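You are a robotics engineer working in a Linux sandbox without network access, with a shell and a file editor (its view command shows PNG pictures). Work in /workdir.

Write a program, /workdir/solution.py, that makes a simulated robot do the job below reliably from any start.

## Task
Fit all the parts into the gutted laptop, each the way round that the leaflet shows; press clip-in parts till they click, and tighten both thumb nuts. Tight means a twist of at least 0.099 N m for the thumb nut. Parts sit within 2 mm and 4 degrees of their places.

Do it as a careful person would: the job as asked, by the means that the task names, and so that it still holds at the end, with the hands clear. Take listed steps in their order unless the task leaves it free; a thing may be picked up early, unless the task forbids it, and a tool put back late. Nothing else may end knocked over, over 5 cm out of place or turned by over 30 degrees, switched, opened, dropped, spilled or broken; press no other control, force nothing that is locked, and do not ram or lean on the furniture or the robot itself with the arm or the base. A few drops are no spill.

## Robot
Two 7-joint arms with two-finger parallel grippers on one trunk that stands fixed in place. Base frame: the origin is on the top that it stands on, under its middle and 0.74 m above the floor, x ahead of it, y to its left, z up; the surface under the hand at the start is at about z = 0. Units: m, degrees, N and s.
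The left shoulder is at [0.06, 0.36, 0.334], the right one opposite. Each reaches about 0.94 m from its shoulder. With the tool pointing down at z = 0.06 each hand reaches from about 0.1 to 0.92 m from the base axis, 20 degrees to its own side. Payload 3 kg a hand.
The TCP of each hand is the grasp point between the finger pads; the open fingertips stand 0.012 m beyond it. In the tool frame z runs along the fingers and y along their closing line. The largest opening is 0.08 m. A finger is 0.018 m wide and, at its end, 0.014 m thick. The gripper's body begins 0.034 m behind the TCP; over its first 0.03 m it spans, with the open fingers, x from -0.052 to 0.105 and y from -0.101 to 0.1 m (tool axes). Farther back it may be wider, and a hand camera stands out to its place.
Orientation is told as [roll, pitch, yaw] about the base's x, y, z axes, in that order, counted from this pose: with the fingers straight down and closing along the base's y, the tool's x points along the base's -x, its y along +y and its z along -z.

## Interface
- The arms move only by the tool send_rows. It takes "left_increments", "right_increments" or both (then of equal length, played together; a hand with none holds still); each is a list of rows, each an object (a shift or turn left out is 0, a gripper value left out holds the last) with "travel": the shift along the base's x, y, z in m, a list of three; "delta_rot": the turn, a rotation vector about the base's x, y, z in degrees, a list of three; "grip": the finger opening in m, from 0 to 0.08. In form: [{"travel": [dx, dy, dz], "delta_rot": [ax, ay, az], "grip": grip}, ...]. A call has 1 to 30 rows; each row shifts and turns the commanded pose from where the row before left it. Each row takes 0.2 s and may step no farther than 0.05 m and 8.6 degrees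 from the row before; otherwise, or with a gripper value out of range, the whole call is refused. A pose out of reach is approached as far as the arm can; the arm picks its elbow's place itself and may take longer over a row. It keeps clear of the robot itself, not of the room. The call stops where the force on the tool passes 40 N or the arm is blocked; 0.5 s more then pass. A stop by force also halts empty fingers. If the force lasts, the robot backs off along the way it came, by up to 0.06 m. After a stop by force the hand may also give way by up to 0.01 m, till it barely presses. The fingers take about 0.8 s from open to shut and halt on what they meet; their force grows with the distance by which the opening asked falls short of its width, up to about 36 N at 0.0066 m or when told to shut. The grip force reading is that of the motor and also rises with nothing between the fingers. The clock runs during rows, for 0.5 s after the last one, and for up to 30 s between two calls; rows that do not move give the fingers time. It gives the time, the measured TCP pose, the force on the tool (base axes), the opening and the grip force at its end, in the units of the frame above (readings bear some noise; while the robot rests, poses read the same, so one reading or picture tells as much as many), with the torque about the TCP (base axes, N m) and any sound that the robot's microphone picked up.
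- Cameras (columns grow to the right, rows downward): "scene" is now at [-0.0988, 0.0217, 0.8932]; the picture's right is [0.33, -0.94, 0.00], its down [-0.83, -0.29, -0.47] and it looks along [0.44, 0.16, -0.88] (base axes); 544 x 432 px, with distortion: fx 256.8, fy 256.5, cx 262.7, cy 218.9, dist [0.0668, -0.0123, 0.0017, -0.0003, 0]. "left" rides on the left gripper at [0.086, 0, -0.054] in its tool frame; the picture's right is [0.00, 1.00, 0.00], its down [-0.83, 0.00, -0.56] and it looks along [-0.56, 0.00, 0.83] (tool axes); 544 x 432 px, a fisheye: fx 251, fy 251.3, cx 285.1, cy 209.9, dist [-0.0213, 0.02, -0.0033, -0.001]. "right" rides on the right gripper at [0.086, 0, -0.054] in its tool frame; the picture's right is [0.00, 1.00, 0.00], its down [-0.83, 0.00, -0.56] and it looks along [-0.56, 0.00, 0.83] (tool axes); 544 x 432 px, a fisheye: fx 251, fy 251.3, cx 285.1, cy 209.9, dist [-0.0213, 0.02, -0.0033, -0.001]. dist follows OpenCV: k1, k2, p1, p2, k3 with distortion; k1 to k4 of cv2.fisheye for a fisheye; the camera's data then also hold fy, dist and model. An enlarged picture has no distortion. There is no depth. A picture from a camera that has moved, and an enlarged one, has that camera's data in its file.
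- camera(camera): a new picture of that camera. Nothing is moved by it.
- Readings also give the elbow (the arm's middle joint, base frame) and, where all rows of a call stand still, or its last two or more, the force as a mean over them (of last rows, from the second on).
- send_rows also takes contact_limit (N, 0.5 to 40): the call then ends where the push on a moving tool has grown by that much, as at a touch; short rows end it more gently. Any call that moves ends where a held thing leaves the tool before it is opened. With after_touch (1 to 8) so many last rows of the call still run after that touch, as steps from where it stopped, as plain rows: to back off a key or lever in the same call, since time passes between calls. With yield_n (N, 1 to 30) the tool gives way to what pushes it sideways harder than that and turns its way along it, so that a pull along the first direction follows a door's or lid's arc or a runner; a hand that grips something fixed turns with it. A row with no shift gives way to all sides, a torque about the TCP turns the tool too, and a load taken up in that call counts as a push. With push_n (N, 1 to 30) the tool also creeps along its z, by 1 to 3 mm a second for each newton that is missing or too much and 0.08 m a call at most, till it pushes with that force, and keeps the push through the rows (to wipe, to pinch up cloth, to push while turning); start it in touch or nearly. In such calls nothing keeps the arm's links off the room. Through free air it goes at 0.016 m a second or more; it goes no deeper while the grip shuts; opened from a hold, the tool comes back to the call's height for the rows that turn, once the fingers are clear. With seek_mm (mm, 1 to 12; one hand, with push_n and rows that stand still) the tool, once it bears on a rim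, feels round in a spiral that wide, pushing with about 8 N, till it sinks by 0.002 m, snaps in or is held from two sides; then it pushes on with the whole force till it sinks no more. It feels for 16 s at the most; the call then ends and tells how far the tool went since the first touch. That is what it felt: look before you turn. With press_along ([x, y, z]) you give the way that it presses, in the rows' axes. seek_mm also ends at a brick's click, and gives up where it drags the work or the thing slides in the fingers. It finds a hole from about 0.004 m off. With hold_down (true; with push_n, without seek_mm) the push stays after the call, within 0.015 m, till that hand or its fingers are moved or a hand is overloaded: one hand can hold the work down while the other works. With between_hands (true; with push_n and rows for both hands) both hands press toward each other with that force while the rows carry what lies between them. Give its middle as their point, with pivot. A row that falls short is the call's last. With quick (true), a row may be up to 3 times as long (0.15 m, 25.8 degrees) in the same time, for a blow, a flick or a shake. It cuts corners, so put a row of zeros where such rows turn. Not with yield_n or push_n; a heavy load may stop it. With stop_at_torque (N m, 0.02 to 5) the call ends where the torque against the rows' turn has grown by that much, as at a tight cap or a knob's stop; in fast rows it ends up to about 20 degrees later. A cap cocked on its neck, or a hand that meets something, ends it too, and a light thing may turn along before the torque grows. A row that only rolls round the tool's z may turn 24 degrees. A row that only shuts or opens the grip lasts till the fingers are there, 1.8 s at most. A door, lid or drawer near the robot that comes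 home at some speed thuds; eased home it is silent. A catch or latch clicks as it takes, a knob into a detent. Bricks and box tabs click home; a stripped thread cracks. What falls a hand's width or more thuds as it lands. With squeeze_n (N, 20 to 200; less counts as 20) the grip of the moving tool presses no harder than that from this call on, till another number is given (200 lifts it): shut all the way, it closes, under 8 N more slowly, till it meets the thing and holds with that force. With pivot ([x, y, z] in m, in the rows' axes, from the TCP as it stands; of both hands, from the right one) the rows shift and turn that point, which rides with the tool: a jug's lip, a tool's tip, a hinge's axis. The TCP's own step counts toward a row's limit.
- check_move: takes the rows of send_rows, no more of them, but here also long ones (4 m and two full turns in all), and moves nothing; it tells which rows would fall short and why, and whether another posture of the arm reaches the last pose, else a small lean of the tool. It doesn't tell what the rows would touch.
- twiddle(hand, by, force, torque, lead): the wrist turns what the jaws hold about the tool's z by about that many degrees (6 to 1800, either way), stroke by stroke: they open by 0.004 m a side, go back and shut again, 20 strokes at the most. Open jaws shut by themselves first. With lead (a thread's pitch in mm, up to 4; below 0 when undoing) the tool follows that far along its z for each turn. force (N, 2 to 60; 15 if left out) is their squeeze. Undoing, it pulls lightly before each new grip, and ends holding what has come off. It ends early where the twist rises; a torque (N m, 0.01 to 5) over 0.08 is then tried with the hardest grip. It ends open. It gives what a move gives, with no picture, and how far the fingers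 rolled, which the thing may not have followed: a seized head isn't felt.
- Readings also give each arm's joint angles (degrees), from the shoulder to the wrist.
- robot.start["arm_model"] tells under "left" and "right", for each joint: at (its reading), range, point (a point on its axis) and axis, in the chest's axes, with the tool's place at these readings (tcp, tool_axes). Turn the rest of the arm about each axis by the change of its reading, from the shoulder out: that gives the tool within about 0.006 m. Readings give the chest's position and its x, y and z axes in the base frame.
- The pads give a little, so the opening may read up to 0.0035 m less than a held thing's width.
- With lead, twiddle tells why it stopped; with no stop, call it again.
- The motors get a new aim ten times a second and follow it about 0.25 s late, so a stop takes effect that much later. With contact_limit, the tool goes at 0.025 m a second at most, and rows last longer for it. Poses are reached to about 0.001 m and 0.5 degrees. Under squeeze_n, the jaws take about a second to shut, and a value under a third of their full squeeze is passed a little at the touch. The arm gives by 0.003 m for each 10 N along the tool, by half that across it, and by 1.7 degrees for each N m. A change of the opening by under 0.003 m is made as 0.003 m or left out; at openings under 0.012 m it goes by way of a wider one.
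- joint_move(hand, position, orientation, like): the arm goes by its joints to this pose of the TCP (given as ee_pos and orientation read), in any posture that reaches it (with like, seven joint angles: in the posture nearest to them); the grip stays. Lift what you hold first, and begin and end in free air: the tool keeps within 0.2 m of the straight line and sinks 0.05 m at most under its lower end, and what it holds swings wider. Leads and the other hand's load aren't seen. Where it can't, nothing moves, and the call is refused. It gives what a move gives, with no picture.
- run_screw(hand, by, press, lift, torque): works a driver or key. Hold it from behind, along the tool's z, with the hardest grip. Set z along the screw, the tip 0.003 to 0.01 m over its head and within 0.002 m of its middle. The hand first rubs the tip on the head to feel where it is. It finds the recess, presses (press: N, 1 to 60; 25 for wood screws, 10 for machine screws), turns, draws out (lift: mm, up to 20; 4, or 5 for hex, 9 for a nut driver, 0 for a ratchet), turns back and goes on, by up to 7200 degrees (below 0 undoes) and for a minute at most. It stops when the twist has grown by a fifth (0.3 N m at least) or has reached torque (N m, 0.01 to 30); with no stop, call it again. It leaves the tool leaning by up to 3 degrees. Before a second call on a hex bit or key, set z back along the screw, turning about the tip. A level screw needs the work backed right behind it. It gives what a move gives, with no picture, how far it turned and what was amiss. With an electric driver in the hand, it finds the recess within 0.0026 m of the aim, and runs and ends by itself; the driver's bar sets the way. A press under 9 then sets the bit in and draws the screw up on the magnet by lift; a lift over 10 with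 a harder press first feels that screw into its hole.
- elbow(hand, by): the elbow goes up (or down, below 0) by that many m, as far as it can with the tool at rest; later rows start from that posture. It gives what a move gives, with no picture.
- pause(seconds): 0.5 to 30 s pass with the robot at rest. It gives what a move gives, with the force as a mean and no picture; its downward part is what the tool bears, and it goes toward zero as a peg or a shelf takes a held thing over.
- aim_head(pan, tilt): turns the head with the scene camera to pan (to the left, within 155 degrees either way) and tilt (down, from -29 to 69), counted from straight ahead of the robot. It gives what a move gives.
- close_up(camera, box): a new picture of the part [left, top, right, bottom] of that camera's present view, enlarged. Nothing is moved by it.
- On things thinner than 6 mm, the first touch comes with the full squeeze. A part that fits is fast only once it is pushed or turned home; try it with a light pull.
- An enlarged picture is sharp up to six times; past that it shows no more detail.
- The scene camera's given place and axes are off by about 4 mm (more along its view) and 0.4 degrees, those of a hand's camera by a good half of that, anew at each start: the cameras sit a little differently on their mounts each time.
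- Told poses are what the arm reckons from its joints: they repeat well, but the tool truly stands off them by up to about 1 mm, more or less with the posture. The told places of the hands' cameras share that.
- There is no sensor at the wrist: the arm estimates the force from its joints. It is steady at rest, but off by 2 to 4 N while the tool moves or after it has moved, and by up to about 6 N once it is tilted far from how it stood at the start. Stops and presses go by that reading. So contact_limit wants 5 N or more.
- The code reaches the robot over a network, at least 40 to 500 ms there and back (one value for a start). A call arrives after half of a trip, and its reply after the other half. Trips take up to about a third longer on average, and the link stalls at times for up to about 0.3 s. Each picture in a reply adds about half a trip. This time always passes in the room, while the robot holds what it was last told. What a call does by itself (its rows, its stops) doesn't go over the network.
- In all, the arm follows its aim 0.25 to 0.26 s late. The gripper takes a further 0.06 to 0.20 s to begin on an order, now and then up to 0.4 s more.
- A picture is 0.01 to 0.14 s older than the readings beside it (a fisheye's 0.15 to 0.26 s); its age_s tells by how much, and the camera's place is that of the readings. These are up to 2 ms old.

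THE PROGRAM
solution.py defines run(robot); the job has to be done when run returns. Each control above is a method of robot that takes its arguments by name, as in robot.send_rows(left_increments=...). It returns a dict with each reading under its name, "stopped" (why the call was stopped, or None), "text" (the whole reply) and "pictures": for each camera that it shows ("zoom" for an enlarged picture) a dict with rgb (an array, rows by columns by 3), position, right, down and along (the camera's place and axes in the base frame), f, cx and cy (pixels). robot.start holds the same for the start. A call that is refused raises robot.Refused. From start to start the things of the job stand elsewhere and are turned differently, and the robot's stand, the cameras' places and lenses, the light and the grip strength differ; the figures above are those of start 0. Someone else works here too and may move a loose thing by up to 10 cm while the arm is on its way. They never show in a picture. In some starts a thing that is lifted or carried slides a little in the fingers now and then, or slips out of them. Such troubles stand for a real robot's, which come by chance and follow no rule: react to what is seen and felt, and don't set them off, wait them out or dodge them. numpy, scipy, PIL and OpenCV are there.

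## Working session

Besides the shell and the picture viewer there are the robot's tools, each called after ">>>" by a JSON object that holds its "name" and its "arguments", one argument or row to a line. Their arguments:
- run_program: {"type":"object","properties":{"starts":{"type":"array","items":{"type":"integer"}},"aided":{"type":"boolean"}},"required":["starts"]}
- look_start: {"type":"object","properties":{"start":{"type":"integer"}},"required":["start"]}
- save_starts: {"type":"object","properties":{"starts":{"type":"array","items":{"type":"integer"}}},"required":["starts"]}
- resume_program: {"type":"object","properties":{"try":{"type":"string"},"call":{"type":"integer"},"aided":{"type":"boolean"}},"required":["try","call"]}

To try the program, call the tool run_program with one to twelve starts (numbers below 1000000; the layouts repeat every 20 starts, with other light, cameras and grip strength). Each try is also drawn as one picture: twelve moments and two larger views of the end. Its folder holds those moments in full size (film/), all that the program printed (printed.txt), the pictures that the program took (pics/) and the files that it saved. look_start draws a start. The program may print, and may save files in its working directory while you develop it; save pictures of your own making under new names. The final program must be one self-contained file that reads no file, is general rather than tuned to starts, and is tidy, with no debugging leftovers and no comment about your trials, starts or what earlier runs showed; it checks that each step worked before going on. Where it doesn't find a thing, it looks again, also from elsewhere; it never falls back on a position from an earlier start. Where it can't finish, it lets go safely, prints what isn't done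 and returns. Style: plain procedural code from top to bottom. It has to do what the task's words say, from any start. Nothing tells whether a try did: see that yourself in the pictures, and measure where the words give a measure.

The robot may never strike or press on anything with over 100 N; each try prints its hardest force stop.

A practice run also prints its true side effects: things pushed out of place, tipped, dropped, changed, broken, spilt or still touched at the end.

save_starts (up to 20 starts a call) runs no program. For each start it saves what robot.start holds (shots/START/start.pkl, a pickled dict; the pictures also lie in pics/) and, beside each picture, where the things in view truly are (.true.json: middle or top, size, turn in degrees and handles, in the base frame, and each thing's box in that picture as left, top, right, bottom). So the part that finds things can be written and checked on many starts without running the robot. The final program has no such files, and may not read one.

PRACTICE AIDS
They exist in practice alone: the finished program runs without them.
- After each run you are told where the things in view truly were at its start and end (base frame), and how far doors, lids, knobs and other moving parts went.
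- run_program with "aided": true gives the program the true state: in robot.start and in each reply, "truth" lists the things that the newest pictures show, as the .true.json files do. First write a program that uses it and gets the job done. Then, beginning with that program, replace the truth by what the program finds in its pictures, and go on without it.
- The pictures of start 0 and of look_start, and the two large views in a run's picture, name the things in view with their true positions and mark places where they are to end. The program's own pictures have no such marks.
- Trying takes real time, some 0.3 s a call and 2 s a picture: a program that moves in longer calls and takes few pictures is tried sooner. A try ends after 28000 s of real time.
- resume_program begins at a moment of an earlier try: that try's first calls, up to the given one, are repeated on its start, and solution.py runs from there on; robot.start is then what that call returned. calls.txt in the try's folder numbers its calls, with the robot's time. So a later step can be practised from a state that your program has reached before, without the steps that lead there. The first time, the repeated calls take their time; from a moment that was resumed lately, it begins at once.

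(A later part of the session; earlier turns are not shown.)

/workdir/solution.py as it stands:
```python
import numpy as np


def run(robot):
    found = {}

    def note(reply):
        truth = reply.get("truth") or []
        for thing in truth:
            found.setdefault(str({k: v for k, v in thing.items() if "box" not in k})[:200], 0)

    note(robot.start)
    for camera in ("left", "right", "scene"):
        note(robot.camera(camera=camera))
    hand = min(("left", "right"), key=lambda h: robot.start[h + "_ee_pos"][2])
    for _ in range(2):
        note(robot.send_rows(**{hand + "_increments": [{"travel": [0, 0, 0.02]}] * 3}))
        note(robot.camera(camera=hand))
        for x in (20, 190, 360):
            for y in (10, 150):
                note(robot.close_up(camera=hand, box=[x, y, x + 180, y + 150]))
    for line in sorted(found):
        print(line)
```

```bash
cd /workdir; cp solution.py dev/t_probe.py; cp solution_094.py solution.py; cmp solution.py runs/094_start223/solution.py && echo restored
```

```text
restored
```

```bash
cd /workdir; cmp solution.py runs/094_start236/solution.py && cmp solution.py dev/main.py && echo "solution.py is the version of the last 12 tries"; python -m py_compile solution.py; grep -n "open(\|pickle\|imread\|imwrite\|np.load\|np.save\|truth\|^import\|^from" solution.py
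```

```text
solution.py is the version of the last 12 tries
6:import heapq
7:import itertools
9:import cv2
10:import numpy as np
11:from numpy.linalg import inv, norm
12:from scipy.optimize import least_squares
13:from scipy.spatial.transform import Rotation
```

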